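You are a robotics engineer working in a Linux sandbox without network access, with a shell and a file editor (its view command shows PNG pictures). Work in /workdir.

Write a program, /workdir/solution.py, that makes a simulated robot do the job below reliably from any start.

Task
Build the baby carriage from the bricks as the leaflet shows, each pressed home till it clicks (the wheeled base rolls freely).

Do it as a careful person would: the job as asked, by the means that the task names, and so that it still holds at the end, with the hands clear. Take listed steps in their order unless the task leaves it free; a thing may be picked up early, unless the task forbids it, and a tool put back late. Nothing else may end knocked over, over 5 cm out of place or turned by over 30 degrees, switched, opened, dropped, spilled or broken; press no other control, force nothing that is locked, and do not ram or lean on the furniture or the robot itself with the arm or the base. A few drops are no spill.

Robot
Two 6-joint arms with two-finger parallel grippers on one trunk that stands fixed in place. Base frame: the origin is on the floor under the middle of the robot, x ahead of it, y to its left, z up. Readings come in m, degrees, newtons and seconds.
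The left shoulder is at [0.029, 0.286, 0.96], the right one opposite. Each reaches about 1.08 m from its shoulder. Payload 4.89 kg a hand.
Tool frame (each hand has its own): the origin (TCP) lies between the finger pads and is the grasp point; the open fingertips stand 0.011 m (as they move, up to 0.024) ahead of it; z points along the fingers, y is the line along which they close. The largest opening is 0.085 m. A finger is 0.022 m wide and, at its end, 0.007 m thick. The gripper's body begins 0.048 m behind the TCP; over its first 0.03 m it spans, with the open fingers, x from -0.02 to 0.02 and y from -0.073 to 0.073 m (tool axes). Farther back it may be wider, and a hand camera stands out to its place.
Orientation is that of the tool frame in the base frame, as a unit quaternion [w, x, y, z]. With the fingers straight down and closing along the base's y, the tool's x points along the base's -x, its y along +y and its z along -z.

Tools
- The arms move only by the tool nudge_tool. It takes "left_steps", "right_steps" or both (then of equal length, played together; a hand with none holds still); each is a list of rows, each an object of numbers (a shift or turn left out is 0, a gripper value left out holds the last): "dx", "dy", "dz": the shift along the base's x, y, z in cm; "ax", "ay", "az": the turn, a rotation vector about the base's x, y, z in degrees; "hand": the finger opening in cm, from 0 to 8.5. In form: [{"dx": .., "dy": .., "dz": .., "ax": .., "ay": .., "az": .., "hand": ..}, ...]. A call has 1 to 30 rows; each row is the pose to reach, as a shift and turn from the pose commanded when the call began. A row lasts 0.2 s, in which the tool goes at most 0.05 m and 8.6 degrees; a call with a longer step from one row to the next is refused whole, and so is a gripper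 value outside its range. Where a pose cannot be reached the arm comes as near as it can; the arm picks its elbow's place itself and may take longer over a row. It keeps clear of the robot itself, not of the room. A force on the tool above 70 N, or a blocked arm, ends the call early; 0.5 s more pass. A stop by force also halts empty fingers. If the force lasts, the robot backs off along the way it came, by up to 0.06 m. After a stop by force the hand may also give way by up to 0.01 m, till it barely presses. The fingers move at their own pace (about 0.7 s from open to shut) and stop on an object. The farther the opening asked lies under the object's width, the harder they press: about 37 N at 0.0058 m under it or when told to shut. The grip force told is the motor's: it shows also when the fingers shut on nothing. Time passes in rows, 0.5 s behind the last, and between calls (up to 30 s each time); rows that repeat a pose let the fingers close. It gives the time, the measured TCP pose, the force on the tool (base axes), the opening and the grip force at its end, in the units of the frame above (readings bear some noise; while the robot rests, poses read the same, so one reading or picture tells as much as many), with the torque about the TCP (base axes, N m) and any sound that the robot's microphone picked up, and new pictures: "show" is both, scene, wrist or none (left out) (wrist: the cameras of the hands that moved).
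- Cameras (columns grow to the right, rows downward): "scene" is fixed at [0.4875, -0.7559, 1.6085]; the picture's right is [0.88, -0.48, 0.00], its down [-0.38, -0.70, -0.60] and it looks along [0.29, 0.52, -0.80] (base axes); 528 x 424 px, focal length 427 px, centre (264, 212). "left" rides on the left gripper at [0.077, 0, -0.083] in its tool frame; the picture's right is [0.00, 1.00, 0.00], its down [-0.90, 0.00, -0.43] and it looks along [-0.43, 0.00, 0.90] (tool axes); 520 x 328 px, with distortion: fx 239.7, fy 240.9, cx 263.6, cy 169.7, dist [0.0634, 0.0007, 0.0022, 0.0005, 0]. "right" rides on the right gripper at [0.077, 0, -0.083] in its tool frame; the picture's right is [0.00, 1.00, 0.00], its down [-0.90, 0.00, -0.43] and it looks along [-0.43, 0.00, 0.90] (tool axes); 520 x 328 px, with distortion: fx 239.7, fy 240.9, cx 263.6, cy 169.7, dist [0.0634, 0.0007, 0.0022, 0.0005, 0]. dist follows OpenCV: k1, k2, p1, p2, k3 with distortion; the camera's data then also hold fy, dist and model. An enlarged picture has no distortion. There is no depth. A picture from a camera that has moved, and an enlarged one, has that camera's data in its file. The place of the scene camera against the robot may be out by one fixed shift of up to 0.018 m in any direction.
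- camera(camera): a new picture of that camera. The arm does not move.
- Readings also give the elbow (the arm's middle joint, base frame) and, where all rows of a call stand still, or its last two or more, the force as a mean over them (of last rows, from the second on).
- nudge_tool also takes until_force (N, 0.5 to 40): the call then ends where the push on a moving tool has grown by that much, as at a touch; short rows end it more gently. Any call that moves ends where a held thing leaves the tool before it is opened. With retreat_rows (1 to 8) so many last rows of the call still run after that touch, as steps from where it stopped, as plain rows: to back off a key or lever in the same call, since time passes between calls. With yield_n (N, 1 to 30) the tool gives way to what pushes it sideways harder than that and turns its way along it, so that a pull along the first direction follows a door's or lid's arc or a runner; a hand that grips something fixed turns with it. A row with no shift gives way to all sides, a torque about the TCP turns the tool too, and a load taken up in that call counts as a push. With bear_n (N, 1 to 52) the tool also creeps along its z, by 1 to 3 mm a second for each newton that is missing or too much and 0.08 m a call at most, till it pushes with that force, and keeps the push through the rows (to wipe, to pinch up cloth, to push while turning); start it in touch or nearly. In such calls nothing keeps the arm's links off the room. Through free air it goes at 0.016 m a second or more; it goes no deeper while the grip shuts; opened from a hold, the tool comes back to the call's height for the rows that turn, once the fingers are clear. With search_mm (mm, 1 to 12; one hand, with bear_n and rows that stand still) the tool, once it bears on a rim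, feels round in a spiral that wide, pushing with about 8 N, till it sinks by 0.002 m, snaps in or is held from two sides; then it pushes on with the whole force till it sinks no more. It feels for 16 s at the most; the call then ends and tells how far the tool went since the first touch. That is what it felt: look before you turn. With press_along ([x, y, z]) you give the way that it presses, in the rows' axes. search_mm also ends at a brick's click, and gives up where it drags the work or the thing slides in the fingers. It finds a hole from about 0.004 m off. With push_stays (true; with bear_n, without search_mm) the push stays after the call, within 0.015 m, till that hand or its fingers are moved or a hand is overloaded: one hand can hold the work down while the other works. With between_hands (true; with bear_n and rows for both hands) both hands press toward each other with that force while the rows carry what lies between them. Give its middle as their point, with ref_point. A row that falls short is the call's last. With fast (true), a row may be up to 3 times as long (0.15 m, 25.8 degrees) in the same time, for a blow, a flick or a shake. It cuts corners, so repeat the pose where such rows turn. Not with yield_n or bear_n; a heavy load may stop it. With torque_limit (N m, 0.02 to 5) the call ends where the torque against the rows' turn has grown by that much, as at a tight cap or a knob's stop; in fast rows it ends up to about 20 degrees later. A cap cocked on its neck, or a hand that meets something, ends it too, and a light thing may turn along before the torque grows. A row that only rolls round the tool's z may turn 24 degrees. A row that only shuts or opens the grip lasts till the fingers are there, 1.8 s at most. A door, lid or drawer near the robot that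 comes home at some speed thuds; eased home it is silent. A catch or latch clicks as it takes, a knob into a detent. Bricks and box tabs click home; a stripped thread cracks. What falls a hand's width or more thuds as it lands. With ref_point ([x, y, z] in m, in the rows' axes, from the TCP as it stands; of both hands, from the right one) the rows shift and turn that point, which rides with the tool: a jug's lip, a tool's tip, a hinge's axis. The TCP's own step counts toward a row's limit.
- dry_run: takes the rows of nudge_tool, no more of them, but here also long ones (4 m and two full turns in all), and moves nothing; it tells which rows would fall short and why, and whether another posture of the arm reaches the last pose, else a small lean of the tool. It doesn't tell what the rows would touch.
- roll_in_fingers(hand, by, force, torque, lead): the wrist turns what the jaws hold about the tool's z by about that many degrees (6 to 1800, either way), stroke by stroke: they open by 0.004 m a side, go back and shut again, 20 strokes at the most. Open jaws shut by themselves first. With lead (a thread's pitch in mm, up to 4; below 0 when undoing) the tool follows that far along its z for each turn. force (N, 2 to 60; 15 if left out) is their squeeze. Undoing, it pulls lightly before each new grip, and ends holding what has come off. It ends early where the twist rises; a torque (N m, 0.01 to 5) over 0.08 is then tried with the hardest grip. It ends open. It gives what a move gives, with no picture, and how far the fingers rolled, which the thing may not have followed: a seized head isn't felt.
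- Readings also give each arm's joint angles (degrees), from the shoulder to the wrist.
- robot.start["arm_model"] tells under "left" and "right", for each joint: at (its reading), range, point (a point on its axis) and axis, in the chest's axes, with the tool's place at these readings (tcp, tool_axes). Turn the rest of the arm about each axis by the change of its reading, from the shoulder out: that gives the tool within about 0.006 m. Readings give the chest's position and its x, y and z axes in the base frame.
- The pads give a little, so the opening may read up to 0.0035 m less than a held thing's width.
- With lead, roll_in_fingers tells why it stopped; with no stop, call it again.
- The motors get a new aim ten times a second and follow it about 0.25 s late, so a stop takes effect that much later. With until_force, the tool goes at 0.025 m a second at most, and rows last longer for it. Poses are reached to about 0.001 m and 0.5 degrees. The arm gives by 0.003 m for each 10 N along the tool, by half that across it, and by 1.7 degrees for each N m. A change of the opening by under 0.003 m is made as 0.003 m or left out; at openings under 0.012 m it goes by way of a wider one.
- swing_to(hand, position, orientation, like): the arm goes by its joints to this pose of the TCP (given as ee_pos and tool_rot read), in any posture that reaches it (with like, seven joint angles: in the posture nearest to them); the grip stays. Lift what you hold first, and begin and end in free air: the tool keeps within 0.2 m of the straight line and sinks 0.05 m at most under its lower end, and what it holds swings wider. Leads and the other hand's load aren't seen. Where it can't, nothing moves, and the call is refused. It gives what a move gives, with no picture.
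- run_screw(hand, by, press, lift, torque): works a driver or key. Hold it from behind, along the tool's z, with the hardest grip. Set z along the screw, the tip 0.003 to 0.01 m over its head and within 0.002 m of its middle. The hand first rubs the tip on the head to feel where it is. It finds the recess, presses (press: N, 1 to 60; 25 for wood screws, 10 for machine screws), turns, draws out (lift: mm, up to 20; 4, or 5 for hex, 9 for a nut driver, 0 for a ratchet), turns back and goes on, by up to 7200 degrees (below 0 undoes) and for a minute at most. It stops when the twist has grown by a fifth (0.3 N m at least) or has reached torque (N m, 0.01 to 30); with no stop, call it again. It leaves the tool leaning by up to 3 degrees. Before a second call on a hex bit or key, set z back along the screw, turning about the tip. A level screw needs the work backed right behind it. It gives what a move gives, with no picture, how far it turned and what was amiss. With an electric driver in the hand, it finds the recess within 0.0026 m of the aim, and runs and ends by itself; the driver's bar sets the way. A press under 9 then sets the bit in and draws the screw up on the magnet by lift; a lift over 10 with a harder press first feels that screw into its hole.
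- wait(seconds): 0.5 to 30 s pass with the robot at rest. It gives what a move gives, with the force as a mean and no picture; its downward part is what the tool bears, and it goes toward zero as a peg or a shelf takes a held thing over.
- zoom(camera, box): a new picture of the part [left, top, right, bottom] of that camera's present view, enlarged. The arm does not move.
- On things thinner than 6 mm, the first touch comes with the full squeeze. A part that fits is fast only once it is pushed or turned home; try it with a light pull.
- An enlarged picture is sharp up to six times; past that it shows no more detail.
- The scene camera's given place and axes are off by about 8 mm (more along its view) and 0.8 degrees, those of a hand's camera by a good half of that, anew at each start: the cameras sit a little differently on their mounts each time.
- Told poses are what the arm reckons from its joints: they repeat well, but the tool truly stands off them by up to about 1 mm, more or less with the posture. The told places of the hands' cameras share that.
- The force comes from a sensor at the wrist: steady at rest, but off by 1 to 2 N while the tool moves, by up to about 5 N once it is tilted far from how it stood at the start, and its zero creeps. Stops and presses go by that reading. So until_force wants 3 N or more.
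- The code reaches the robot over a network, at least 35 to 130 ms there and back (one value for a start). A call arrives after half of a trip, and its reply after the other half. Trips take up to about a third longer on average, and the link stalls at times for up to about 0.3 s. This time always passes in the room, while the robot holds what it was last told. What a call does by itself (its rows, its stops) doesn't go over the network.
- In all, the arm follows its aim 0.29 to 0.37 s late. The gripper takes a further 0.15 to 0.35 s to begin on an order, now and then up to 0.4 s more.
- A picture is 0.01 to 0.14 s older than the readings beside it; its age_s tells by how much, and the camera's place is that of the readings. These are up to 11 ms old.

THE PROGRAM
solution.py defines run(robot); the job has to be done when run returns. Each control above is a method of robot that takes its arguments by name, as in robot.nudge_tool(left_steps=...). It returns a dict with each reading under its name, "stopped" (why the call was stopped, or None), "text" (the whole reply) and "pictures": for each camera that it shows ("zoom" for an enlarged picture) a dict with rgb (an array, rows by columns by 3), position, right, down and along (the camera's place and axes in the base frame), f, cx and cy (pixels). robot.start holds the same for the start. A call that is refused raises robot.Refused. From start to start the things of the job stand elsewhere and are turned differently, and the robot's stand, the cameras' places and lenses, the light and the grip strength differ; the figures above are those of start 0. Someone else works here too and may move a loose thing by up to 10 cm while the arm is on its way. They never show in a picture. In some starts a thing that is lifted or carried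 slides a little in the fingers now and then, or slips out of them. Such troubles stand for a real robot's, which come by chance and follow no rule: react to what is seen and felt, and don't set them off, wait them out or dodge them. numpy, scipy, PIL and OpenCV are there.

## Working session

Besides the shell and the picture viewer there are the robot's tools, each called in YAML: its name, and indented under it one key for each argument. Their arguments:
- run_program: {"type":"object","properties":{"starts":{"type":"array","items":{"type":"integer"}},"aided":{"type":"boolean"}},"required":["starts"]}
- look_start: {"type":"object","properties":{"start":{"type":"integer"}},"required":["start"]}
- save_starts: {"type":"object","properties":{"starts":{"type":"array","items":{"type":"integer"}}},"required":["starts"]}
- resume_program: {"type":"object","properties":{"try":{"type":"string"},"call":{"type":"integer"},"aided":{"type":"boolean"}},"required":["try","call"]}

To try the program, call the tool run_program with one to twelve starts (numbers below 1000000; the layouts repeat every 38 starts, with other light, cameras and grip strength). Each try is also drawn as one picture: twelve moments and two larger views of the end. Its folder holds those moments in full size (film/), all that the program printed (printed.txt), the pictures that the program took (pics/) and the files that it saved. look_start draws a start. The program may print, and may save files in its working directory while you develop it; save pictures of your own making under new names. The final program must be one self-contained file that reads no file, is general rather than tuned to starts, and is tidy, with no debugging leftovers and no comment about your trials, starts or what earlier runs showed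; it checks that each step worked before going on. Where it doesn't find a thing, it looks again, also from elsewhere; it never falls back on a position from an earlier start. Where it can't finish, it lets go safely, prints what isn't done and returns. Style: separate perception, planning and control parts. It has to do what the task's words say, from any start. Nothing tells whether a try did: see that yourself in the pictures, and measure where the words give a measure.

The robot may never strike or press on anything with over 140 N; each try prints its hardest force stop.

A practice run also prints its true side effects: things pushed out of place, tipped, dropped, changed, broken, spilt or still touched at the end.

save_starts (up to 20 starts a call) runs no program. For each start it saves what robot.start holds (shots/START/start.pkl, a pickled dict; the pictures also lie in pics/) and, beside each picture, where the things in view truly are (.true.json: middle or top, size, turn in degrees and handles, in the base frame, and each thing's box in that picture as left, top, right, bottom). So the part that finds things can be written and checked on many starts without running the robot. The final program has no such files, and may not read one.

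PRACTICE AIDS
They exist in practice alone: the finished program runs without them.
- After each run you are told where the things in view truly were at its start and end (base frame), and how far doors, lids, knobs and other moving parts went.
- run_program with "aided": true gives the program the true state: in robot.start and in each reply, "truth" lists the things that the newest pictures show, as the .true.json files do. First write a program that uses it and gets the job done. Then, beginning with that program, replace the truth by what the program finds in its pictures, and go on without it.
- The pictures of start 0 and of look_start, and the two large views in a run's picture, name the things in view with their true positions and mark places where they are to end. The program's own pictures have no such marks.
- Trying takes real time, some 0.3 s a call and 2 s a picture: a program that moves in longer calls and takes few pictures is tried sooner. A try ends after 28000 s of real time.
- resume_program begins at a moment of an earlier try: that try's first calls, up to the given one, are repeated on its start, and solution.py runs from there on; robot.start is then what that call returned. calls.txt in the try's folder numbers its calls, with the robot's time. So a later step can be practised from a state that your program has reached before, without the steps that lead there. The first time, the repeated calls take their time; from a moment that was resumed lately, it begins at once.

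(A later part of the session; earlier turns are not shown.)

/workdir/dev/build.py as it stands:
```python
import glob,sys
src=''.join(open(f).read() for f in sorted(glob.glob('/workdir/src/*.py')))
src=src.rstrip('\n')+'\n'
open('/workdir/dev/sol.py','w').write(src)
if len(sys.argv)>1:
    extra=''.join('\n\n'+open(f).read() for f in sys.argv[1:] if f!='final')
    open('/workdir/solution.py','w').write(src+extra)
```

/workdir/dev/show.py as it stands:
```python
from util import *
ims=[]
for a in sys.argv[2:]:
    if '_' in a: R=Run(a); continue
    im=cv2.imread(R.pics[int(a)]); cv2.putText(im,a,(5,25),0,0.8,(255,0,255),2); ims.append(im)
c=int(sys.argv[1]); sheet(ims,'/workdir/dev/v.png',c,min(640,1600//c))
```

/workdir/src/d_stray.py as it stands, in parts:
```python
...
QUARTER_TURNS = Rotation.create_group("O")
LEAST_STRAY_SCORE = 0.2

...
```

```bash
cd /workdir; cat src/f_plan.py
```

```text
# =============================================================================
# Planning: grips, places and routes
# =============================================================================

CLUTTER_HEIGHT = BRICK_HEIGHT + STUD_HEIGHT
LOOK_DISTANCE = 75 * MM
PLACING_MARGIN = 25 * MM
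STEEP_TILTS = np.arange(-60, 61, 7.5)


class Scene:
    """What is known of the table and the things on it."""

    def __init__(self):
        self.table = 0.74
        self.leaflet = None
        self.base = None
        self.built = []
        self.loose = []  # the parts that stand upright on the table
        self.strays = []  # the parts that are known to lie otherwise
        self.ground = None

    def still_to_build(self):
        return [slot for slot in LEAFLET_STEPS if slot not in self.built]

    def missing(self):
        """The kinds of which the table should hold more than have been found."""
        wanted, found = [slot.kind for slot in self.still_to_build()], [part.kind for part in self.loose]
        short = [kind for kind in dict.fromkeys(wanted) if found.count(kind) < wanted.count(kind)]
        return short + [BASE] * (self.base is None)

    def set_table(self, height):
        self.table = height
        for pose in [part.pose for part in self.loose + self.members()[:1]]:
            pose[2, 3] = height

    def mark_ground(self):
        """Takes the stretch that the parts lie on as safe table to work on."""
        corners = [box.corners() for part in self.loose + self.members() for box in part.boxes]
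        self.ground = ConvexHull(np.vstack(corners)[:, :2]).equations

    def note(self, part):
        """Notes a part that stands upright on the table."""
        pose = level_pose(*part.pose[:2, 3], self.table, yaw_of(part.pose))
        if part.kind is BASE:
            self.base = pose
        else:
            self.loose.append(Part(part.kind, pose))

    def forget(self, part):
        self.loose = [other for other in self.loose if other is not part]
        self.strays = [other for other in self.strays if other is not part]
        if part.kind is BASE:
            self.base = None

    def leaflet_boxes(self):
        return [] if self.leaflet is None else [LEAFLET_BOX.moved(self.leaflet)]

    def leaflet_screens(self):
        return [] if self.leaflet is None else [transform(self.leaflet, LEAFLET_CORNERS)]

    def members(self):
        """The base and the parts on it."""
        if self.base is None:
            return []
        return [Part(BASE, self.base)] + [Part(slot.kind, self.base @ slot.pose) for slot in self.built]

    def carriage(self):
        return [box for part in self.members() for box in part.boxes]

    def carriage_solids(self):
        return () if self.base is None else carriage_wireframe(tuple(self.built)).moved(self.base).solids

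    def clutter(self, *without):
        """The boxes of everything but the carriage and these parts."""
        return [box for part in self.loose + self.strays if part not in without for box in part.boxes] + self.leaflet_boxes()

    def obstacles(self, without=None):
        """The boxes of everything but one part."""
        return self.clutter(without) + ([] if without and without.kind is BASE else self.carriage())

    def screens(self):
        """The corners of the things that may hide a loose part or be mistaken for one."""
        return [box.corners() for box in self.carriage()] + self.leaflet_screens()

    def beyond_ground(self, points):
        """How far these points go beyond the stretch of table that the parts were found on."""
        return float((points[:, :2] @ self.ground[:, :2].T + self.ground[:, 2]).max())

    def on_table(self, points):
        return self.beyond_ground(points) < 0


@dataclass(frozen=True)
class Grip:
    """A way to take a part: `hold` is the tool's pose in the part's frame."""
    side: str
    part: Part
    hold: np.ndarray
    width: float
    opening: float

    @property
    def tool(self):
        return self.part.pose @ self.hold

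    def above(self, distance):
        """The tool pose from which the open fingers come down over the part."""
        across = self.tool[:3, 1]
        return shifted(self.tool, distance * unit((0, 0, 1) - across[2] * across))


def hold_of(kind, turn=0, offset=0.0, tilt=0, roll=0):
    """The tool's pose on an upright part, and the width between the pads."""
    width = kind.width if turn % 180 == 0 else kind.length
    lean, side_lean = np.sin(np.radians((tilt, abs(roll))))
    tips = heading(turn) * (offset + 12 * MM * lean)
    tips[2] = kind.tip_height + 11 * MM * lean + (width / 2 + 8 * MM) * side_lean
    return backed_off(tool_pose(tips, turn, tilt, roll), fingertip(width)), width


@functools.cache
def placing_hold(slot):
    """The hold to press a part home: fingers beside the carriage, camera over its middle."""
    if slot.yaw:
        return hold_of(slot.kind)[0]
    return hold_of(slot.kind, 0 if slot.column > 5 else 180, -slot.inward)[0]


def placing_poses(base, slot):
    turns = (0, 180) if slot.yaw else (0,)
    return [base @ slot.pose @ level_pose(0, 0, 0, turn) @ placing_hold(slot) for turn in turns]


def approach_pose(side, base, slot):
    """A tool pose above and short of the slot, from which the camera sees the slot bare."""
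    tools = [tool for tool in placing_poses(base, slot) if reaches(side, tool, 0)] or placing_poses(base, slot)
    tool = shifted(min(tools, key=lambda tool: abs(wrist_turn(side, tool))), (0, 0, CLUTTER_HEIGHT + 10 * MM))
    poses = [shifted(tool, -short * tool[:3, 0]) for short in (36 * MM, 18 * MM)]
    return next((pose for pose in poses if reaches(side, pose)), tool)


def lined_up(kind, pose, goal):
    """Whether a part at this pose would sink onto the studs under the goal."""
    apart = transform(pose, kind.studs - (0, 0, kind.height)) - transform(goal, kind.studs - (0, 0, kind.height))
    return np.linalg.norm(apart[:, :2], axis=1).max() < 0.5 * MM and np.abs(apart[:, 2]).max() < 1 * MM


def pressing_force(slot):
    return min(max(22.0, 10.0 + 3.4 * studs_under(slot)), 34.0)


def thumb_pose(side, base, slot):
    """The pose in which the shut fingers touch the studs of the part in this slot."""
    top = transform(base @ slot.pose, slot.kind.studs.mean(0)) + (0, 0, STUD_HEIGHT + fingertip(0))
    top += np.sign(5 - slot.column) * slot.inward * base[:3, 0]
    return max((tool_pose(top, yaw_of(base) + turn) for turn in (0, 180)), key=lambda tool: -abs(wrist_turn(side, tool)))


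def holds_well(slot, held, opening):
    """Whether a part that sits like this in the fingers can still be pressed into its slot."""
    tool = inverse(held.pose)
    tips = lowest([pad.moved(tool) for pad in hand_boxes(opening)[:2]])
    floor = -3.5 * MM if slot.bricks_below else STUD_HEIGHT - 0.5 * MM
    return floor < tips < slot.kind.height - 2 * MM and lean_of(tool) > 170


def can_place(side, base, slot, margin):
    return any(reaches(side, backed_off(tool, 30 * MM), margin) for tool in placing_poses(base, slot))


def can_build(side, base, margin):
    outermost = (LEAFLET_STEPS[0], LEAFLET_STEPS[-4], *LEAFLET_STEPS[-3:])
    return all(can_place(side, base, slot, margin) for slot in outermost)


def near(boxes, point, distance):
    return [box for box in boxes
            if np.linalg.norm((box.pose[:3, 3] - point)[:2]) < distance + np.linalg.norm(box.half)]


def fitted_grip(side, part, hold, width, obstacles, room=1.5 * MM):
    """The grip with the widest opening that has room among the obstacles, or None."""
    tool = part.pose @ hold
    if not all(reaches(side, pose, 4 * MM + 2.5 * room) for pose in (tool, shifted(tool, (0, 0, 40 * MM)))):
        return None
    for play in (7 * MM, 4 * MM, 2 * MM):
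        opening = min(width + 2 * play, FULL_OPENING)
        boxes = arm_boxes(side, tool, opening)
        if (clearance(boxes[:4], near(obstacles, tool[:3, 3], 0.08)) > room + play / 3
                and clearance(boxes[4:], obstacles) > room + 5 * MM):
            return Grip(side, part, hold, width, opening)
    return None


def placing_grips(side, part, slot, obstacles, room=1.5 * MM):
    """The grips with which this arm could take the part and put it straight into the slot."""
    holds = [level_pose(0, 0, 0, turn) @ placing_hold(slot) for turn in range(0, 360, part.kind.symmetry)]
    grips = [fitted_grip(side, part, hold, part.kind.width, obstacles, room) for hold in holds]
    return [grip for grip in grips if grip]


def moving_grips(part, obstacles):
    """Grips that serve to carry the part elsewhere, the plainest first."""
    kind = part.kind
    turns = (0, 180) if kind.length > 70 * MM or kind.form == "slope" else (0, 90, 180, 270)
    slide = 30 * MM if kind is BASE else max(kind.length / 2 - 20 * MM, 0)
    offsets = sorted({0, -slide / 2, -slide, slide / 2}, key=abs)
    rolls = (0, -3, 3) if kind.height < BRICK_HEIGHT else (0, -6, 6)
    for roll, tilt, offset in itertools.product(rolls, (0, 12, 22, 32, 40), offsets):
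        grips = [fitted_grip(side, part, *hold_of(kind, turn, offset, tilt, roll), obstacles)
                 for side in SIDES for turn in turns if offset == 0 or turn % 180 == 0]
        yield from sorted(filter(None, grips), key=grip_cost)


def grip_cost(grip):
    """Low for a roomy, narrow grip well within the arm's reach and the wrist's turn."""
    return (grip.width / 0.1 - (grip.opening - grip.width) / 0.02 - min(spare_reach(grip.side, grip.tool), 0.1) / 0.1
            + abs(wrist_turn(grip.side, grip.tool)) / 300)


def plan_move(part, goals, scene):
    """A grip and the first of the goal poses to which it can bring the part, or None."""
    obstacles = scene.obstacles(without=part)
    for grip in itertools.islice(moving_grips(part, obstacles), 12):
        for goal in goals:
            if fitted_grip(grip.side, Part(part.kind, goal), grip.hold, grip.width, obstacles):
                return grip, goal
    return None


def inspection_pose(grip, scene):
    """A tool pose over the part, as near to the grip as may be, from which the camera has it in plain sight."""
    part, obstacles = grip.part, scene.obstacles(without=grip.part)
    yaw, tilt, _ = tool_angles(grip.tool)
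    poses = [backed_off(grip.tool, LOOK_DISTANCE + 35 * MM * (part.kind is BASE))]
    poses += [viewing_pose(part.centre, yaw + turn, lean, distance) for distance in (0.19, 0.27)
              for lean in (0, tilt, 25) for turn in (0, 45, -45, 90, -90, 135, -135, 180)]
    solids = [box.planes() for box in obstacles if box.corners()[:, 2].max() > scene.table + 2 * CLUTTER_HEIGHT]
    poses = (pose for pose in poses if reaches(grip.side, pose, 8 * MM)
             and clearance(arm_boxes(grip.side, pose, FULL_OPENING), obstacles) > 10 * MM)
    return next((pose for pose in poses
                 if hidden(part.corners, transform(pose, CAMERA_PLACE), solids).mean() < 0.1), None)


def overshadowed(scene, slot):
    """The loose parts that will be hard to get at once this slot is filled."""
    obstacles = [box.grown(6 * MM) for box in carriage_boxes(scene.base, scene.built + [slot])]
    return [part for part in scene.loose if flat_distance(part.pose, scene.base) < 0.2
            and part.kind in [later.kind for later in scene.still_to_build() if later is not slot]
            and not any(lean_of(grip.tool) > 167 for grip in itertools.islice(moving_grips(part, obstacles), 1))]


def slots_before(kind):
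    """The slots that are filled before the last part of this kind is wanted."""
    return LEAFLET_STEPS[:max(index for index, slot in enumerate(LEAFLET_STEPS) if slot.kind is kind)]


def free_spots(part, scene, site, most=40):
    """Poses on the table, nearest first, from which the part can go straight onto a carriage at the site."""
    slot = LEAFLET_STEPS[len(slots_before(part.kind))]
    sides = [side for side in SIDES if can_build(side, site, PLACING_MARGIN)] or list(SIDES)
    obstacles = scene.obstacles(without=part) + carriage_boxes(site, slots_before(part.kind))
    places = itertools.product(np.arange(0.6, 0.95, 0.02), span(0.7, 0.02))
    spots = []
    for x, y in sorted(places, key=lambda place: np.linalg.norm(place - part.centre[:2])):
        close = near(obstacles, np.array([x, y, 0]), 0.1)
        if not any(reaches(side, tool_pose((x, y, scene.table)), 40 * MM) for side in sides):
            continue
        for turn in (0, 30, -30, 60, -60, 90, -90, 135, -135, 180):
            spot = Part(part.kind, level_pose(x, y, scene.table, yaw_of(part.pose) + turn))
            if (scene.on_table(spot.corners) and clearance(spot.boxes, close) > 22 * MM
                    and any(placing_grips(side, spot, slot, obstacles, 8 * MM) for side in sides)):
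                spots.append(spot.pose)
        if len(spots) >= most:
            break
    return spots


def off_the_table(side, tool, width, table):
    """Whether the fingers, shut on this width or open, and the rest of the arm keep off the table."""
    return all(lowest(boxes[:4]) > table + 0.9 * MM and lowest(boxes[4:]) > table + 9 * MM
               for boxes in (arm_boxes(side, tool, opening) for opening in (width, min(width + 14 * MM, FULL_OPENING))))


def lean_left(part):
    """How far a part that is let go like this is from upright: it falls onto its underside or is best on its side."""
    lean, foot = lean_of(part.pose), part.corners[part.corners[:, 2].argmin()]
    falls_upright = lean < 40 or lean < 80 and (part.centre - foot)[:2] @ part.pose[:2, 2] < -2 * MM
    return lean if falls_upright else 85 + abs(lean - 90)


def attitudes(kind, hold, width):
    """The poses in which a part in this hold may be set down at the origin, the most upright first."""
    poses = []
    for pose in [np.eye(4)] + [tool_pose((0, 0, 0), 0, tilt) @ inverse(hold) for tilt in STEEP_TILTS]:
        hand = [box.moved(pose @ hold) for box in hand_boxes(width)]
        foot = lowest(Part(kind, pose).boxes)
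        floor = min(foot, lowest(hand[:4]) - 1 * MM)
        if foot - floor < 6 * MM and lowest(hand[4:]) > floor + 9 * MM and (pose @ hold)[2, 2] < -0.4:
            poses.append(shifted(pose, -np.r_[transform(pose, kind.middle)[:2], floor]))
    return sorted(poses, key=lambda pose: lean_left(Part(kind, pose)))


def resting_places(grip, origin, scene):
    """Poses on the table at which the hand can set down what it holds: its origin, then others near by."""
    part, obstacles = grip.part, scene.obstacles()

    def fits(pose, room):
        spot = Part(part.kind, pose)
        return (reaches(grip.side, pose @ grip.hold) and clearance(spot.boxes, near(obstacles, spot.centre, 0.15)) > room
                and off_the_table(grip.side, pose @ grip.hold, grip.width, scene.table - 0.3 * MM)
                and fitted_grip(grip.side, spot, grip.hold, grip.width, obstacles, room / 3))

    if stands(origin, scene.table) and fits(origin, 8 * MM):
        yield origin
    places = itertools.product(np.arange(0.6, 0.95, 0.04), span(0.7, 0.04))
    places = sorted(places, key=lambda place: np.linalg.norm(place - part.centre[:2]))
    for rest, room in itertools.product(attitudes(part.kind, grip.hold, grip.width), (30 * MM, 10 * MM)):
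        yaw = tool_angles(grip.tool)[0] - tool_angles(rest @ grip.hold)[0]
        for x, y in places:
            poses = [level_pose(x, y, scene.table, yaw + turn) @ rest for turn in sorted(range(-150, 181, 30), key=abs)]
            yield from itertools.islice(
                (pose for pose in poses if scene.on_table(transform(pose, part.kind.corners)) and fits(pose, room)), 1)


def stands(pose, table):
    """Whether a part at this pose stands upright on the table."""
    return lean_of(pose) < 3 and abs(pose[2, 3] - table) < 2 * MM


def pinches(part):
    """Tool poses, each with its width, whose fingertips meet across a part that may lie any way up."""
    kind, (lengthwise, crosswise, upward) = part.kind, part.pose[:3, :3].T
    if kind.form == "round" and abs(upward[2]) < 0.95:
        crosswise = unit(np.cross(upward, (0, 0, 1)))
    slide = max(kind.length / 2 - PITCH, 0)
    spans = [(lengthwise, kind.length, 0)] + [(axis, width, offset) for offset in sorted({0, slide, -slide}) for axis, width
                                              in ((crosswise, kind.width), (upward, kind.height + STUD_HEIGHT))]
    for (axis, width, offset), way, tilt in itertools.product(spans, (1, -1), STEEP_TILTS[::2]):
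        if abs(axis[2]) < 0.6 and width < 70 * MM:
            x, y, z = way * axis
            tool = tool_pose(part.boxes[0].pose[:3, 3] + offset * lengthwise,
                             np.degrees(np.arctan2(-x, y)), 0, np.degrees(np.arcsin(z))) @ make_pose(turn=(0, -tilt, 0))
            yield backed_off(tool, fingertip(width) - 5 * MM), width


def bearing_area(grip):
    """How much of the pads' faces bears on the part from both sides."""
    x, z = (axis.ravel() for axis in np.meshgrid(span(10 * MM, 1 * MM), fingertip(grip.width) - np.arange(1, 35) * MM))
    inside = [np.any([(transform(grip.hold, np.c_[x, np.full_like(x, y), z]) @ planes[:, :3].T < planes[:, 3]).all(1)
                      for planes in grip.part.kind.wireframe.solids], 0)
              for y in np.array([-1, 1]) * (grip.width / 2 - 1 * MM)]
    return np.all(inside, 0).sum() * MM ** 2


def righting_grips(part, obstacles, table):
    """Grips on a part that may lie any way up."""
    for (tool, width), side in itertools.product(pinches(part), SIDES):
        if not reaches(side, tool, 0):
            continue
        centred = Grip(side, part, inverse(part.pose) @ tool, width, width)
        tools = [centred.above(lift) for lift in np.arange(0, 15, 2) * MM]
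        grips = (fitted_grip(side, part, inverse(part.pose) @ tool, width, obstacles)
                 for tool in tools if off_the_table(side, tool, width, table + 0.8 * MM))
        grip = next(filter(None, grips), None)
        if (grip and bearing_area(grip) > 55 * MM ** 2
                and clearance([box.moved(grip.tool) for box in hand_boxes(width)[4:]], part.boxes) > 3 * MM):
            yield grip


def righting_cost(grip):
    """Low for a firm and easy grip with which the part can be set down nearly upright."""
    kind = grip.part.kind
    lean = min((lean_left(Part(kind, pose)) for pose in attitudes(kind, grip.hold, grip.width)), default=180)
    tilt = 180 - lean_of(grip.tool)
    return max(lean, 10) + 0.2 * tilt + 5 * grip_cost(grip) - min(bearing_area(grip) / MM ** 2, 250) / 25


def easy_to_take(part, obstacles, table):
    obstacles = [box.grown(5 * MM) for box in obstacles]
    grips = moving_grips(part, obstacles) if stands(part.pose, table) else righting_grips(part, obstacles, table)
    return any(lean_of(grip.tool) > 155 and spare_reach(grip.side, grip.tool) > 25 * MM for grip in grips)


def fingertip_poses(part):
    """Each arm's tool poses in which its shut fingers touch the top of the part, the most upright first."""
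    top = part.corners[part.corners[:, 2] > part.corners[:, 2].max() - 1.5 * MM].mean(0)
    for tilt, turn, side in itertools.product((0, 15, 30, 40), (0, 30, -30, 60, -60, 90, -90), SIDES):
        tool = tool_pose(top, arm_plane(side, top)[0] + turn, tilt)
        yield side, backed_off(shifted(tool, -11 * MM * np.sign(tilt) * tool[:3, 0]), fingertip(0))


def plan_drag(part, scene):
    """An arm, its pose with the shut fingers on the part, and a shift that makes the part easy to take, or None."""
    obstacles = scene.obstacles(without=part)
    room = min(clearance(part.boxes, obstacles) - 1 * MM, 3 * MM)
    touches = [(side, tool) for side, tool in fingertip_poses(part) if reaches(side, shifted(tool, (0, 0, 30 * MM)), 8 * MM)]
    for distance, way in itertools.product((0.03, 0.06, 0.09, 0.13), range(0, 360, 20)):
        path = [share * distance * heading(way) for share in np.linspace(0.1, 1, 10)]
        places = [Part(part.kind, shifted(part.pose, shift)) for shift in path]
        if not (scene.beyond_ground(places[-1].centre[None]) <= max(scene.beyond_ground(part.centre[None]), 0)
                and all(clearance(place.boxes, near(obstacles, place.centre, 0.1)) > room for place in places)
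                and easy_to_take(places[-1], obstacles, scene.table)):
            continue
        for side, tool in touches:
            tools = [tool] + [shifted(tool, shift) for shift in path]
            if all(reaches(side, pose, 8 * MM) and clearance(arm_boxes(side, pose, 0), obstacles) > 4 * MM for pose in tools):
                return side, tool, path[-1]
    return None


def carriage_grips(scene):
    """Grips on the carriage, those nearest to its middle first."""
    members = scene.members()
    for member in sorted(members, key=lambda member: flat_distance(member.pose, scene.base)):
        rest = [box for other in members if other is not member for box in other.boxes]
        yield from itertools.islice(moving_grips(member, scene.clutter() + rest), 3)


def plan_shift(scene, serves):
    """A grip on the carriage and the nearest pose that `serves` and that it can be slid to, or None."""
    grips, clutter = list(itertools.islice(carriage_grips(scene), 9)), scene.clutter()
    room = min(clearance(scene.carriage(), clutter) - 0.5 * MM, 6 * MM)

    def free(pose):
        return clearance(carriage_boxes(pose, scene.built), near(clutter, pose[:3, 3], 0.12)) > room

    for distance, turn, way in itertools.product((0.03, 0.06, 0.09, 0.12), (0, 25, -25), range(0, 360, 30)):
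        path = [level_pose(*scene.base[:3, 3] + share * distance * heading(yaw_of(scene.base) + way),
                           yaw_of(scene.base) + share * turn) for share in np.linspace(0.1, 1, 10)]
        goal = path[-1]
        if (scene.on_table(transform(goal, WHEELS)) and any(can_build(side, goal, PLACING_MARGIN + 5 * MM) for side in SIDES)
                and all(map(free, path)) and serves(goal)):
            for grip in grips:
                member = Part(grip.part.kind, goal @ inverse(scene.base) @ grip.part.pose)
                if fitted_grip(grip.side, member, grip.hold, grip.width, clutter):
                    return grip, goal
    return None


def overview_pose(side, point):
    """A tool pose with a wide view of the table about this point."""
    yaw = arm_plane(side, point)[0]
    poses = [viewing_pose(point, yaw, tilt, 0.3) for tilt in (0, 10, 20, 30, 40)]
    return next((pose for pose in poses if reaches(side, pose)), poses[-1])


def poses_round(side, point, scene):
    """Tool poses from which the camera sees a point from different sides."""
    poses, solids = [], [box.planes() for box in scene.leaflet_boxes()]
    for turn in (0, 70, -70, 135, -135, 30, -30):
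        yaw = arm_plane(side, point)[0] + turn
        choices = (viewing_pose(point, yaw, tilt, distance) for tilt in (12, 0, 25, -12, 40) for distance in (0.21, 0.26, 0.32))
        poses += itertools.islice((pose for pose in choices if reaches(side, pose)
                                   and not hidden(point[None], transform(pose, CAMERA_PLACE), solids)[0]
                                   and clearance(arm_boxes(side, pose, FULL_OPENING), scene.obstacles()) > 25 * MM), 1)
    return sorted(poses[:5], key=lambda pose: wrist_turn(side, pose))


def in_the_way(site, scene):
    """The loose parts that lie too near a base at this site."""
    boxes = carriage_boxes(site, ())
    return [part for part in scene.loose
            if flat_distance(part.pose, site) < 0.17 and clearance(part.boxes, boxes) < 14 * MM]


def site_cost(site, scene, takers):
    """About how many extra moves it takes to build at this site.  `takers` holds each part's arms."""
    sides = {side for side in SIDES if can_build(side, site, PLACING_MARGIN + 15 * MM)}
    if not sides:
        return np.inf
    blocking = in_the_way(site, scene) if site is not scene.base else []
    local = np.abs(transform(inverse(site), [part.centre for part in scene.loose]))
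    overshadowed = (local[:, 0] < 0.11) & (local[:, 1] < 0.075)
    moves = sum(1.0 if part in blocking or not takers[part] & sides else 0.5 * shaded
                for part, shaded in zip(scene.loose, overshadowed))
    return moves + (2 - len(sides)) + (site is not scene.base) * (1 + 2 * flat_distance(site, scene.base))


def good_sites(scene):
    """Poses for the base to be built on, the best first; its present pose is among them if it will do."""
    takers = {part: {side for side in SIDES if reaches(side, tool_pose(part.centre))} for part in scene.loose}
    sites = [level_pose(x, y, scene.table, yaw) for x in np.arange(0.64, 0.86, 0.02) for y in span(0.24, 0.02)
             for yaw in range(30, 151, 15)]
    sites = [site for site in sites if scene.on_table(transform(site, WHEELS))] + [scene.base]
    costs = [site_cost(site, scene, takers) for site in sites]
    for index in np.argsort(costs)[:np.isfinite(costs).sum()]:
        if sites[index] is scene.base or clearance(carriage_boxes(sites[index], ()), scene.leaflet_boxes()) > 0.06:
            yield sites[index]


def calibration_poses(side, mark):
    """Tool poses that show one part from many sides and distances."""
    yaw = arm_plane(side, mark.centre)[0]
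    poses = [viewing_pose(mark.centre, yaw + turn, tilt, distance) for turn, tilt, distance in (
        (-110, 0, 0.18), (-60, 0, 0.30), (-20, 25, 0.18), (0, -12, 0.19), (20, 20, 0.32), (60, 0, 0.26), (110, 0, 0.18))]
    return [pose for pose in poses if reaches(side, pose)]


def touch_spot(side, scene):
    """A bare place on the table for this arm to feel, as a tool pose at the table's height."""
    obstacles = scene.obstacles()
    places = [np.array([x, SIDES[side] * y, scene.table]) for x in np.arange(0.66, 0.86, 0.02)
              for y in np.arange(-0.04, 0.4, 0.02)]
    tools = [tool_pose(place) for place in places if scene.on_table(place[None]) and reaches(side, tool_pose(place), 0.05)]
    return max(tools, default=None, key=lambda tool: clearance(
        arm_boxes(side, backed_off(tool, fingertip(0)), 20 * MM)[:6], obstacles))


def route(side, start, goal, opening, load, scene):
    """Waypoints that take the tool up, across and down to the goal, clear of everything, or None.

    `load` is the list of boxes, in the tool frame, of what the hand holds.
    """
    obstacles = scene.obstacles()
    depth = max(pose[2, 3] - lowest([box.moved(pose) for box in hand_boxes(opening) + load])
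                for pose in [start] + between(side, start, goal, 2.0, 20.0))
    floor = scene.table + CLUTTER_HEIGHT + 12 * MM + depth

    def clear(first, second):
        return all(spare_reach(side, tool) > 4 * MM
                   and clearance(arm_boxes(side, tool, opening) + [box.moved(tool) for box in load],
                                 near(obstacles, tool[:3, 3], 0.45)) > 8 * MM
                   for tool in between(side, first, second, 20 * MM, 10.0))

    for rise, pull in sorted(itertools.product(np.arange(0, 0.25, 0.03), (0, 0.06, 0.12)), key=sum):
        ends = [shifted(pose, (0, 0, max(floor + rise - pose[2, 3], 0))) for pose in (start, goal)]
        inward = [shifted(straightened(pose), -pull * heading(arm_plane(side, pose[:3, 3])[0])) for pose in ends]
        waypoints = [ends[0], *inward, ends[1]]
        if all(clear(first, second) for first, second in zip(waypoints, waypoints[1:])):
            return waypoints + [goal]
    return None
```

```bash
cd /workdir; cat src/g_arm.py src/e_reach.py; cat dev/wrap.py; cat dev/rep.py
```

```text
# =============================================================================
# Control: one arm
# =============================================================================

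ROWS_PER_CALL = 22
STRIDE = 30 * MM
ARM_STIFFNESS = 1100.0  # newtons per metre, at its softest


class Trouble(Exception):
    """A step did not work out; it may after a fresh look."""


class Arm:
    """One arm with its hand and camera.  `aim` is the commanded pose, `pose` the measured one."""

    def __init__(self, robot, side):
        self.robot, self.side = robot, side
        self.lens = robot.start["pictures"][side]
        self.mount = np.eye(4)
        self.clicks = 0
        self._read(robot.start)
        self.aim = self.pose

    def _read(self, reply):
        w, x, y, z = reply[self.side + "_tool_rot"]
        self.pose = make_pose(reply[self.side + "_ee_pos"], Rotation.from_quat((x, y, z, w)).as_rotvec(degrees=True))
        self.opening = reply[self.side + "_gripper_width"]
        self.force = np.array(reply[self.side + "_contact_force"])
        self.stopped = reply["stopped"]
        self.clicks += "click" in str(reply.get("heard"))

    def _row(self, pose, opening):
        values = np.r_[100 * (pose[:3, 3] - self.aim[:3, 3]), turn_of(pose @ inverse(self.aim))]
        row = dict(zip(("dx", "dy", "dz", "ax", "ay", "az"), values.tolist()))
        return row if opening is None else {**row, "hand": 100 * float(opening)}

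    def _aim_after(self, rows):
        """The pose that the robot holds as commanded once it has played these rows, or some of them."""
        def off(pose):
            return np.linalg.norm(pose[:3, 3] - self.pose[:3, 3])

        if not self.stopped:
            return self.pose if off(rows[-1]) > 2 * MM and np.linalg.norm(self.force) < 2.5 else rows[-1]
        if "row's line" not in self.stopped:
            return self.pose
        return min((pose for start, end in zip([self.aim] + rows, rows)
                    for pose in between(self.side, start, end, 0.2 * MM)), key=off)

    def play(self, poses, opening=None, **options):
        """Runs through these poses, one a row.  Tells whether it got to the end."""
        for first in range(0, len(poses), ROWS_PER_CALL):
            batch = poses[first:first + ROWS_PER_CALL]
            rows = [self._row(pose, opening) for pose in batch]
            try:
                self._read(self.robot.nudge_tool(**{self.side + "_steps": rows}, **options))
            except self.robot.Refused as refusal:
                raise Trouble(f"the move was refused: {refusal}") from refusal
            self.aim = self._aim_after(batch)
            if self.stopped:
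                return False
        return True

    def follow(self, waypoints, opening=None, stride=STRIDE, **options):
        """Goes straight from waypoint to waypoint, pausing at each so as not to cut the corner."""
        poses = [self.aim]
        for goal in waypoints:
            if not np.allclose(goal, poses[-1], atol=1e-5):
                poses += between(self.side, poses[-1], goal, stride) + [goal, goal]
        return self.play(poses[1:-2] or poses, opening, **options)

    def rise(self, height, **options):
        return self.follow([shifted(self.aim, (0, 0, height))], **options)

    def sink(self, depth, force, stride=1 * MM):
        """Lowers the tool till it pushes with this force; tells whether it came to that."""
        return not self.rise(-depth, stride=stride, until_force=force)

    def set_fingers(self, opening):
        for _ in range(2):
            self.play([self.aim], opening)
            if abs(self.opening - opening) < 1.5 * MM:
                return

    def zoom(self, box):
        reply = self.robot.zoom(camera=self.side, box=[int(edge) for edge in box])
        return View(reply["pictures"]["zoom"], self.pose, self.opening, self.mount)

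    def look(self, points, least_width=130):
        """An enlarged picture that takes in these points."""
        local = transform(inverse(self.pose @ CAMERA), points)
        pixels = (self.lens["cx"], self.lens["cy"]) + self.lens["f"] * local[:, :2] / np.maximum(local[:, 2:], 0.02)
        size = np.array(self.lens["rgb"].shape[1::-1])
        low, high = np.clip(pixels.min(0), 0, size), np.clip(pixels.max(0), 0, size)
        half = size / 2 * min(1.0, max(((high - low) / size).max(), least_width / size[0]))
        middle = np.clip((low + high) / 2, half, size - half)
        return self.zoom(np.r_[middle - half, middle + half])


# =============================================================================
# Planning: what the arms reach
# =============================================================================

SIDES = {"left": 1, "right": -1}
SHOULDER = np.array([0.06, 0.42, 0.96])
ARM_LENGTH = 0.817
ARM_OFFSET = 0.134
WRIST_LINK = 0.1
WRIST_TO_TOOL = 0.242
WRIST_TURN = 160.0
FINGERS_DOWN = make_pose(turn=(0, 180, 0))


def tool_pose(position, yaw=0.0, tilt=0.0, roll=0.0):
    """The fingers point down, tilted toward the heading `yaw`; the camera rides behind them."""
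    pose = make_pose(position)
    pose[:3, :3] = Rotation.from_euler("ZYX", (yaw, -tilt, roll), degrees=True).as_matrix()
    return pose @ FINGERS_DOWN


def tool_angles(tool):
    """The yaw, tilt and roll of a tool pose."""
    return Rotation.from_matrix((tool @ FINGERS_DOWN)[:3, :3]).as_euler("ZYX", degrees=True) * (1, -1, 1)


def backed_off(tool, distance):
    return shifted(tool, -distance * tool[:3, 2])


def arm_plane(side, point):
    """For a wrist at this point: the heading of the arm's plane and the wrist's (out, up) in it."""
    way = point - SHOULDER * (1, SIDES[side], 1)
    out = np.sqrt(max(way[0] ** 2 + way[1] ** 2 - ARM_OFFSET ** 2, 1e-6))
    yaw = np.degrees(np.arctan2(way[1], way[0]) + SIDES[side] * np.arctan2(ARM_OFFSET, out))
    return yaw, np.array([out, way[2]])


def wrist_joint(side, tool):
    """The heading of the arm's plane, and the (out, up) in it of the joint at the forearm's end."""
    yaw, wrist = arm_plane(side, backed_off(tool, WRIST_TO_TOOL)[:3, 3])
    link = np.array([-tool[2, 2], tool[:3, 2] @ heading(yaw)])
    return yaw, wrist - WRIST_LINK * link / np.linalg.norm(link)


def spare_reach(side, tool):
    """How much farther the arm could stretch than this pose needs."""
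    return ARM_LENGTH - float(np.linalg.norm(wrist_joint(side, tool)[1]))


def nearer_side(point):
    return max(SIDES, key=lambda side: spare_reach(side, tool_pose(point)))


def wrist_turn(side, tool):
    """The angle of the arm's last joint."""
    link = np.cross(tool[:3, 2], heading(wrist_joint(side, tool)[0] + 90))
    return np.degrees(np.arctan2(-link @ tool[:3, 1], -link @ tool[:3, 0]))


def clears_forearm(side, tool):
    """Whether the hand leans so little toward its own forearm that it cannot meet it."""
    yaw, fingers = wrist_joint(side, tool)[0], tool[:3, 2]
    return fingers[2] < -0.45 and fingers @ heading(yaw + 90 * SIDES[side]) < 0.55


def reaches(side, tool, margin=15 * MM):
    return spare_reach(side, tool) > margin and abs(wrist_turn(side, tool)) < WRIST_TURN and clears_forearm(side, tool)


def straightened(tool):
    """The pose with no more tilt than is safe while the hand turns."""
    yaw, tilt, roll = tool_angles(tool)
    return tool_pose(tool[:3, 3], yaw, np.clip(tilt, -33, 33), roll)


def arm_boxes(side, tool, opening):
    """The hand, and one box for the wrist and forearm, in the base frame."""
    yaw, joint = wrist_joint(side, tool)
    across = -SIDES[side] * ARM_OFFSET
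    forearm = Box.between(np.array([joint[0] - 0.35, -0.4 * across, joint[1] - 0.06]),
                          np.array([joint[0] + 0.06, 1.4 * across, joint[1] + 0.06]))
    shoulder = level_pose(*SHOULDER * (1, SIDES[side], 1), yaw)
    return [box.moved(tool) for box in hand_boxes(opening)] + [forearm.moved(shoulder)]


def between(side, start, goal, stride, turn_stride=7.0):
    """Even steps from one tool pose to another, turning the way that the wrist allows."""
    angles = tool_angles(start)
    change = wrap(tool_angles(goal) - angles)
    change[0] += 360 * round((wrist_turn(side, goal) - wrist_turn(side, start) - change[0]) / 360)
    shift = goal[:3, 3] - start[:3, 3]
    count = int(np.ceil(max(np.linalg.norm(shift) / stride, np.linalg.norm(change) / turn_stride, 1e-6)))
    return [tool_pose(start[:3, 3] + share * shift, *(angles + share * change))
            for share in np.arange(1, count + 1) / count]


def viewing_pose(point, yaw, tilt, distance):
    """The tool pose from which the camera has the point in the middle of its picture."""
    tool = tool_pose((0, 0, 0), yaw, tilt)
    return shifted(tool, point - transform(tool, CAMERA_PLACE + distance * CLEAR_SIGHT))
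import pickle, traceback, builtins, time
np.set_printoptions(precision=2,suppress=True,linewidth=220)
NOW=[0.0,0]; VIEWS=[]; BB=[None]
def LOG(*a):
    with open('log.txt','a') as f: builtins.print('%6.1f #%d v%d'%(*NOW,len(VIEWS)-1),*a,file=f)
print=LOG
class Spy:
    def __init__(s,robot): s.robot=robot; s.start=robot.start; s.Refused=robot.Refused; s.truth=robot.start.get('truth')
    def __getattr__(s,name):
        def call(**k):
            r=getattr(s.robot,name)(**k); NOW[0]=r.get('t',NOW[0]); NOW[1]+=1; s.last=r
            if r.get('truth'): s.truth=r['truth']
            if name=='nudge_tool':
                h='left' if 'left_steps' in k else 'right'
                odd=[l[:110] for l in r['text'].split('\n') if not l.startswith(('left_','right_','chest','t:','left joints','right joints'))]
                with open('moves.txt','a') as f: builtins.print('%6.1f #%d'%tuple(NOW),h[0],len(k[h+'_steps']),np.array(list(k[h+'_steps'][-1].values())),{a:b for a,b in k.items() if 'steps' not in a} or '',r[h+'_ee_pos'],'F',r[h+'_contact_force'],'w',r[h+'_gripper_width'],r[h+'_finger_force'],odd or '',file=f)
            return r
        return call
def p6(T): return np.r_[T[:3,3]*1000,turn_of(T)]
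def _snap(b):
    sc=b.scene; c=lambda T: None if T is None else T.copy()
    return dict(table=sc.table,leaflet=c(sc.leaflet),base=c(sc.base),built=[LEAFLET_STEPS.index(s) for s in sc.built],loose=[(p.kind.name,p.pose.copy()) for p in sc.loose],ground=sc.ground,held=b.held and (b.held.kind.name,b.held.pose.copy()))
_zoom=Arm.zoom
def _z(self,box):
    v=_zoom(self,box)
    VIEWS.append(dict(call=NOW[1],side=self.side,f=v.focal,cx=v.centre[0]+.5,cy=v.centre[1]+.5,told=v.told,tool=v.tool,opening=v.opening,mount=v.mount,scene=_snap(BB[0]),truth=self.robot.truth))
    return v
Arm.zoom=_z
_sw=Builder.sight_work
def _sight(self,slot,slack):
    held,seat=_sw(self,slot,slack); self.dev_seat=seat
    if VERBOSE: LOG('    sight',slot.kind.name,p6(inverse(seat)@held),'held',p6(self.held.pose@placing_hold(slot))[[0,2,4]],'base',self.scene.base[:2,3]*1000,'%.1f'%yaw_of(self.scene.base))
    return held,seat
Builder.sight_work=_sight
_press=Builder.press
def _pr(self,force):
    arm=self.working
    if not self.held:
        ok=_press(self,force); LOG('  thumb',ok); return ok
    seat=self.dev_seat; e=p6(inverse(seat)@arm.pose@self.held.pose)
    ok=_press(self,force)
    LOG('  press',arm.side[0],self.held.kind.name,force,'OK' if ok else 'FAIL',e,'low',p6(inverse(seat)@arm.pose@self.held.pose)[:3],'stop',bool(arm.stopped))
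    return ok
Builder.press=_pr
_ofs=Builder.offset_from_seat
def _o(self,slot):
    r=_ofs(self,slot); LOG('     offset',None if r is None else p6(r),'held',p6(self.held.pose@placing_hold(slot))[[0,2,4]]); return r
Builder.offset_from_seat=_o
_sip=Builder.shows_in_place
def _s(self,slot):
    r=_sip(self,slot)
    if not r: LOG('  NOT SHOWN',slot.kind.name)
    return r
Builder.shows_in_place=_s
_ff=StrayFit.find
def _f(self,near):
    p=_ff(self,near); LOG('   stray',self.kind.name,len(self.views),'at',near*1000,'fit',p.centre*1000,'lean %.0f low %.1f score %.2f'%(lean_of(p.pose),1000*(p.corners[:,2].min()-self.table),p.evidence)); return p
StrayFit.find=_f
_co=Builder.close_on
def _c(self,grip):
    if not stands(grip.part.pose,self.scene.table): LOG('   grip',grip.side,tool_angles(grip.tool),'w %.0f'%(grip.width*1000),'area %.0f'%(bearing_area(grip)*1e6))
    return _co(self,grip)
Builder.close_on=_c
_pd=Builder.put_down
def _p(self,goal):
    if lean_of(goal)>1: LOG('   put',goal[:3,3]*1000,'lean %.0f'%lean_of(goal),tool_angles(goal@inverse(self.held.pose)))
    return _pd(self,goal)
Builder.put_down=_p
VERBOSE=False
def run(robot):
    b=BB[0]=Builder(Spy(robot))
    try: main(b)
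    except Exception: LOG(traceback.format_exc())
    try: b.stand_clear()
    except Exception: LOG(traceback.format_exc())
    import resource; LOG('built %d cpu %.0f mem %d'%(len(b.scene.built),time.process_time(),resource.getrusage(0).ru_maxrss/1000))
    pickle.dump(dict(views=VIEWS,mounts={s:a.mount for s,a in b.arms.items()},scene=_snap(b)),open('data.pkl','wb'))
def main(b): b.build()
import sys,glob,re
for a in sys.argv[1:]:
    for d in sorted(glob.glob(f'/workdir/runs/{a}*')):
        try: L=open(d+'/log.txt').read().split('\n')
        except Exception as e: print(d,e); continue
        ok=sum(' OK ' in l for l in L); fail=sum(' FAIL ' in l for l in L)
        print('==',d.split('/')[-1],'ok',ok,'fail',fail)
        tb=False
        for l in L:
            if 'Traceback' in l: tb=True
            if not l.strip() or ' OK ' in l or ' FAIL ' in l or l.strip().startswith(('~','^')): continue
            if tb and l.startswith('    '): continue
            if tb and 'File' in l: print('      ',re.sub(r'.*line ','',l)); continue
            print('  ',l.replace('stopped in row','row').replace('; the commanded pose is now the measured one','')[:150])
```

```bash
cd /workdir; sleep 240; cat /tmp/t33.txt
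```

```text
38 102 green 2x4 brick old 179 0.29 new 179 0.41 moved 0.4
38 108 green 2x4 brick old 91 0.35 new 91 0.34 moved 0.5
39 47 white 2x6 plate old 117 0.04 new 80 0.06 moved 15.4
39 52 white 2x6 plate old 178 0.33 new 179 0.45 moved 0.5
39 58 white 2x6 plate old 178 0.34 new 179 0.45 moved 0.3
39 74 blue 2x4 brick old 89 0.37 new 90 0.34 moved 0.5
39 117 red 2x2 brick old 87 0.01 new 125 0.00 moved 6.8
39 122 red 2x2 brick old 125 -0.04 new 53 -0.03 moved 8.9
39 127 red 2x2 brick old 85 -0.02 new 90 -0.06 moved 33.8
42 31 orange round brick old 178 0.21 new 179 0.39 moved 0.4
42 37 orange round brick old 91 0.23 new 89 0.25 moved 0.3
42 50 red 2x2 brick old 179 0.36 new 179 0.47 moved 0.1
42 56 red 2x2 brick old 90 0.36 new 90 0.34 moved 0.4
42 91 pink 2x2 plate old 3 0.08 new 1 0.06 moved 0.6
42 150 green 2x4 brick old 179 0.29 new 179 0.44 moved 0.5
42 156 green 2x4 brick old 89 0.32 new 90 0.34 moved 0.9
48 44 orange round brick old 180 0.25 new 180 0.41 moved 0.4
48 50 orange round brick old 90 0.32 new 90 0.31 moved 0.4
48 63 red 2x2 brick old 144 0.32 new 145 0.43 moved 0.3
48 69 red 2x2 brick old 90 0.43 new 90 0.34 moved 0.3
48 106 yellow 2x4 brick old 179 0.33 new 179 0.45 moved 0.6
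48 112 yellow 2x4 brick old 149 0.34 new 149 0.46 moved 0.6
48 118 yellow 2x4 brick old 90 0.37 new 89 0.34 moved 0.6
50 73 light blue 2x2 brick old 90 0.32 new 90 0.30 moved 0.5
50 85 light blue 2x2 brick old 177 0.32 new 178 0.44 moved 0.3
50 91 light blue 2x2 brick old 90 0.36 new 91 0.38 moved 0.5
71 37 red 2x2 brick old 90 0.40 new 90 0.40 moved 0.3
71 62 blue 2x4 brick old 26 0.50 new 26 0.36 moved 0.4
71 129 black 2x4 brick old 177 0.14 new 180 0.31 moved 0.7
71 146 black 2x4 brick old 2 0.12 new 180 0.30 moved 1.8
71 151 black 2x4 brick old 169 -0.02 new 91 -0.00 moved 24.8
71 154 black 2x4 brick old 32 0.00 new 15 0.00 moved 6.9
71 170 black 2x4 brick old 178 0.14 new 178 0.30 moved 0.7
72 41 red 2x2 brick old 176 0.34 new 177 0.45 moved 0.3
72 47 red 2x2 brick old 90 0.43 new 91 0.39 moved 0.0
72 97 pink 2x2 plate old 2 0.53 new 1 0.37 moved 0.4
72 110 red 2x2 brick old 180 0.35 new 180 0.47 moved 0.5
72 116 red 2x2 brick old 90 0.40 new 90 0.37 moved 0.1
72 134 green 2x3 brick old 179 0.35 new 179 0.46 moved 0.1
72 140 green 2x3 brick old 179 0.31 new 179 0.40 moved 0.1
73 33 orange round brick old 89 0.21 new 89 0.24 moved 0.3
73 39 orange round brick old 88 0.12 new 88 0.31 moved 0.6
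73 56 orange round brick old 88 0.25 new 88 0.31 moved 0.5
73 70 red 2x2 brick old 2 0.50 new 1 0.36 moved 0.5
73 83 red 2x2 brick old 90 0.40 new 90 0.39 moved 0.5
73 124 light blue 2x2 brick old 90 0.34 new 90 0.33 moved 0.3
```

```bash
cd /workdir; sed -i 's/LEAST_STRAY_SCORE = 0.2/LEAST_STRAY_SCORE = 0.13/' src/d_stray.py; awk '$1>480 && $1<800' runs/022_start42/log.txt | cut -c1-200; cat dev/util.py; cat dev/ed.py
```

```text
 525.0 #284 v72   press r red 2x2 brick 23.6 OK [-0.12  0.39  5.97 -0.19 -0.02  0.29] low [-0.13 -0.92 -0.74] stop True
 546.5 #296 v74 DROP white 2x6 plate [ 747.43 -176.21  829.2 ] [-60.5  -50.     5.04]
 549.8 #298 v74 trouble: the white 2x6 plate slipped out of the fingers
 553.9 #300 v75 moving the white 2x6 plate
 594.7 #316 v78 trouble: no way to shift the carriage
 637.9 #338 v83   press r white 2x6 plate 34.0 OK [ 0.02 -0.18  5.07 -0.13 -0.21  0.28] low [ 1.06 -0.49 -3.03] stop True
 668.3 #358 v87   press r blue 2x4 brick 30.4 OK [ 0.31  0.07  6.05 -0.32 -0.12 -0.03] low [-0.25  0.39 -0.65] stop True
 694.6 #371 v89 DROP blue 2x4 brick [807.63 151.29 820.62] [-44.69  45.    11.32]
 698.2 #373 v89 trouble: the blue 2x4 brick slipped out of the fingers
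 701.5 #375 v90 looking for: pink 2x2 plate
 719.2 #385 v95    stray pink 2x2 plate 5 at [834.98 152.78 749.76] fit [835.14 148.33 742.8 ] lean 3 low -1.3 score 0.08
 739.6 #404 v107 moving the blue 2x4 brick
import pickle,sys,cv2,numpy as np,time
sys.path.insert(0,'/workdir/dev')
from sol import *
from sheet import sheet
np.set_printoptions(precision=3,suppress=True,linewidth=200)
def tool_of(pos,q):
    T=np.eye(4); T[:3,:3]=Rotation.from_quat([q[1],q[2],q[3],q[0]]).as_matrix(); T[:3,3]=pos; return T
def mkview(e,mount=None): return View(e['pic'],tool_of(e['pos'],e['rot']),e['width'],np.eye(4) if mount is None else mount)
def draw(v,items,z=2,crop=False):
    im=cv2.resize(v.rgb[...,::-1],None,fx=z,fy=z,interpolation=cv2.INTER_CUBIC); allp=[]
    for it in items:
        fr,pose=it[:2]; col=it[2] if len(it)>2 else (255,0,255)
        P=(v.project(transform(pose,fr.points))+0.5)*z-0.5; allp.append(P)
        for p in P: cv2.circle(im,(int(p[0]*16),int(p[1]*16)),14,col,-1,cv2.LINE_AA,4)
    if crop:
        P=np.vstack(allp); c=(P.min(0)+P.max(0))/2; h=max((P.max(0)-P.min(0)))/2+15
        im=cv2.getRectSubPix(im,(int(2*h),int(2*h)),(float(c[0]),float(c[1])))
    return im
NAMES={'grey wheeled base':BASE,'red two-by-two brick':RED,'orange round brick':ORANGE,'white two-by-six building plate':WHITE,'blue two-by-four brick':BLUE,'light blue two-by-two brick':SKY,'yellow two-by-four brick':YELLOW,'pink two-by-two building plate':PINK,'light green two-by-four brick':GREEN_4,'light green two-by-three brick':GREEN_3,'light green two-by-two sloped brick':SLOPE_2,'light green two-by-three sloped brick':SLOPE_3,'black two-by-four brick':BLACK}
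def unslim(d,mount=None):
    T=d['told']
    return View(dict(rgb=d['rgb'],f=d['f'],cx=d['cx'],cy=d['cy'],right=T[:3,0],down=T[:3,1],along=T[:3,2],position=T[:3,3]),d['tool'],d['opening'],np.eye(4) if mount is None else mount)
import json
def truth_scene(i):
    th={}
    for c in ('scene','left','right'):
        for t in json.load(open(f'/workdir/shots/{i}/pics/000_{c}.true.json'))['things']: th[(t['name'],tuple(t['centre']))]=t
    sc=Scene()
    for t in th.values():
        k=NAMES[t['name']]; p=level_pose(*t['centre'][:2],0.74,t['yaw'])
        if k is BASE: sc.base=p
        else: sc.loose.append(Part(k,p))
    return sc
import glob
KINDS={k.name:k for k in NAMES.values()}
def scene_of(d):
    sc=Scene(); sc.table=d['table']; sc.leaflet=d['leaflet']; sc.base=d['base']; sc.built=[LEAFLET_STEPS[i] for i in d['built']]; sc.loose=[Part(KINDS[n],p) for n,p in d['loose']]; sc.ground=d['ground']; return sc
class Run:
    def __init__(s,name):
        s.dir=glob.glob(f'/workdir/runs/{name}*')[0]; s.D=pickle.load(open(s.dir+'/data.pkl','rb')); s.V=s.D['views']
        s.pics=sorted(glob.glob(s.dir+'/pics/*_zoom.png'),key=lambda f:int(f.split('/')[-1].split('_')[0]))[-len(s.V):]
    def view(s,k,final_mount=False):
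        d=dict(s.V[k]); d['rgb']=cv2.imread(s.pics[k])[...,::-1]
        return unslim(d,s.D['mounts'][d['side']] if final_mount else d['mount'])
    def scene(s,k): return scene_of(s.V[k]['scene'])
    def held(s,k):
        h=s.V[k]['scene']['held']; return h and Part(KINDS[h[0]],h[1])
def sub(p,a,b,n=1):
    s=open(p).read(); assert s.count(a)>=1,(p,a); open(p,'w').write(s.replace(a,b) if n==0 else s.replace(a,b,n))
def between(p,a,b,new):
    s=open(p).read(); i=s.index(a); j=s.index(b,i) if b else len(s); open(p,'w').write(s[:i]+new+s[j:])
A,B,C,D,E_,F,G,H=['/workdir/src/'+n for n in 'a_head.py b_model.py c_fit.py d_find.py e_reach.py f_plan.py g_arm.py h_job.py'.split()]
```

```bash
cd /workdir; python3 dev/build.py dev/wrap.py; awk '$1>545 && $1<600' runs/022_start42/moves.txt | cut -c1-220; python3 dev/show.py 3 022_start42 75 76 77 78 90 92
```

```text
 546.5 #296 r 17 [ -0.04   4.41   2.44  40.82  29.93 -24.9 ]  [0.7468, -0.1759, 0.8295] F [0.6, -0.1, 1.4] w 0.0316 36.1 
 548.2 #297 r 1 [0.   0.   0.   0.   0.   0.   4.36]  [0.7468, -0.1759, 0.8295] F [0.5, -0.1, 1.2] w 0.0436 0.0 
 549.8 #298 r 1 [0. 0. 0. 0. 0. 0. 0.]  [0.7468, -0.1759, 0.8295] F [0.6, -0.2, 1.2] w 0.0 26.3 
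 553.9 #299 r 17 [ -0.69  -0.11  11.56 -27.65 -45.72  66.9    8.5 ]  [0.7399, -0.1764, 0.9445] F [-0.6, 0.0, -0.2] w 0.0852 0.1 
 559.7 #301 r 10 [  1.39   3.77 -10.5   -0.    -0.    69.36   8.5 ]  [0.7529, -0.1389, 0.8391] F [-0.1, -0.2, 0.4] w 0.0852 0.0 
 562.8 #303 r 1 [0.   0.   0.   0.   0.   0.   4.55]  [0.7529, -0.1389, 0.8392] F [0.1, -0.3, 0.7] w 0.0452 0.0 
 563.9 #304 r 2 [-0.03  0.03 -4.    0.    0.   -0.05]  [0.7532, -0.1388, 0.7996] F [0.0, 0.5, 0.3] w 0.0452 0.0 
 566.0 #305 r 2 [-0.   0.  -3.5 -0.  -0.  -0. ] {'until_force': 6.0} [0.7533, -0.1387, 0.7645] F [0.1, 0.2, 0.1] w 0.0452 0.0 
 567.9 #306 r 1 [0. 0. 0. 0. 0. 0. 0.]  [0.7533, -0.1388, 0.7646] F [-0.1, 0.4, 0.2] w 0.0316 36.4 
 568.8 #307 r 1 [0. 0. 0. 0. 0. 0. 0.]  [0.7533, -0.1387, 0.7646] F [0.1, 0.1, 0.2] w 0.0316 35.5 
 569.9 #308 r 2 [ 0.  0.  4.  0. -0. -0.]  [0.7529, -0.1391, 0.8042] F [0.1, 0.1, -0.5] w 0.0316 36.2 
 572.2 #309 r 8 [ -0.3   -1.07  -0.52   0.14  -0.32 -29.56]  [0.7508, -0.1497, 0.7994] F [-0.3, 0.0, 0.5] w 0.0316 36.1 
 574.5 #311 r 2 [ 0.   -0.01 -3.1  -0.16 -0.06 -0.34] {'until_force': 6.0} [0.7505, -0.1496, 0.7687] F [-0.2, 0.1, -0.1] w 0.0316 36.0 
 576.8 #312 r 17 [ 0.   0.  -1.6  0.  -0.   0. ] {'until_force': 4.0} [0.7509, -0.1494, 0.7648] F [-0.1, 0.1, 1.2] w 0.0316 35.7 ['stopped in row 7 (right hand): the force on the tool changed by as much as was asked; the
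 578.1 #313 r 1 [0.   0.   0.   0.   0.   0.   4.16]  [0.7509, -0.1494, 0.7649] F [0.0, 0.2, 0.6] w 0.0416 0.0 
 579.2 #314 r 2 [0.  0.  3.5 0.  0.  0. ]  [0.7504, -0.1496, 0.7994] F [0.1, -0.1, -0.3] w 0.0416 0.1 
 594.7 #315 r 8 [  0.19  16.82  14.49   0.2    0.37 -25.45   8.5 ]  [0.7519, 0.0182, 0.9441] F [0.0, 0.0, -0.1] w 0.0852 0.0 
```

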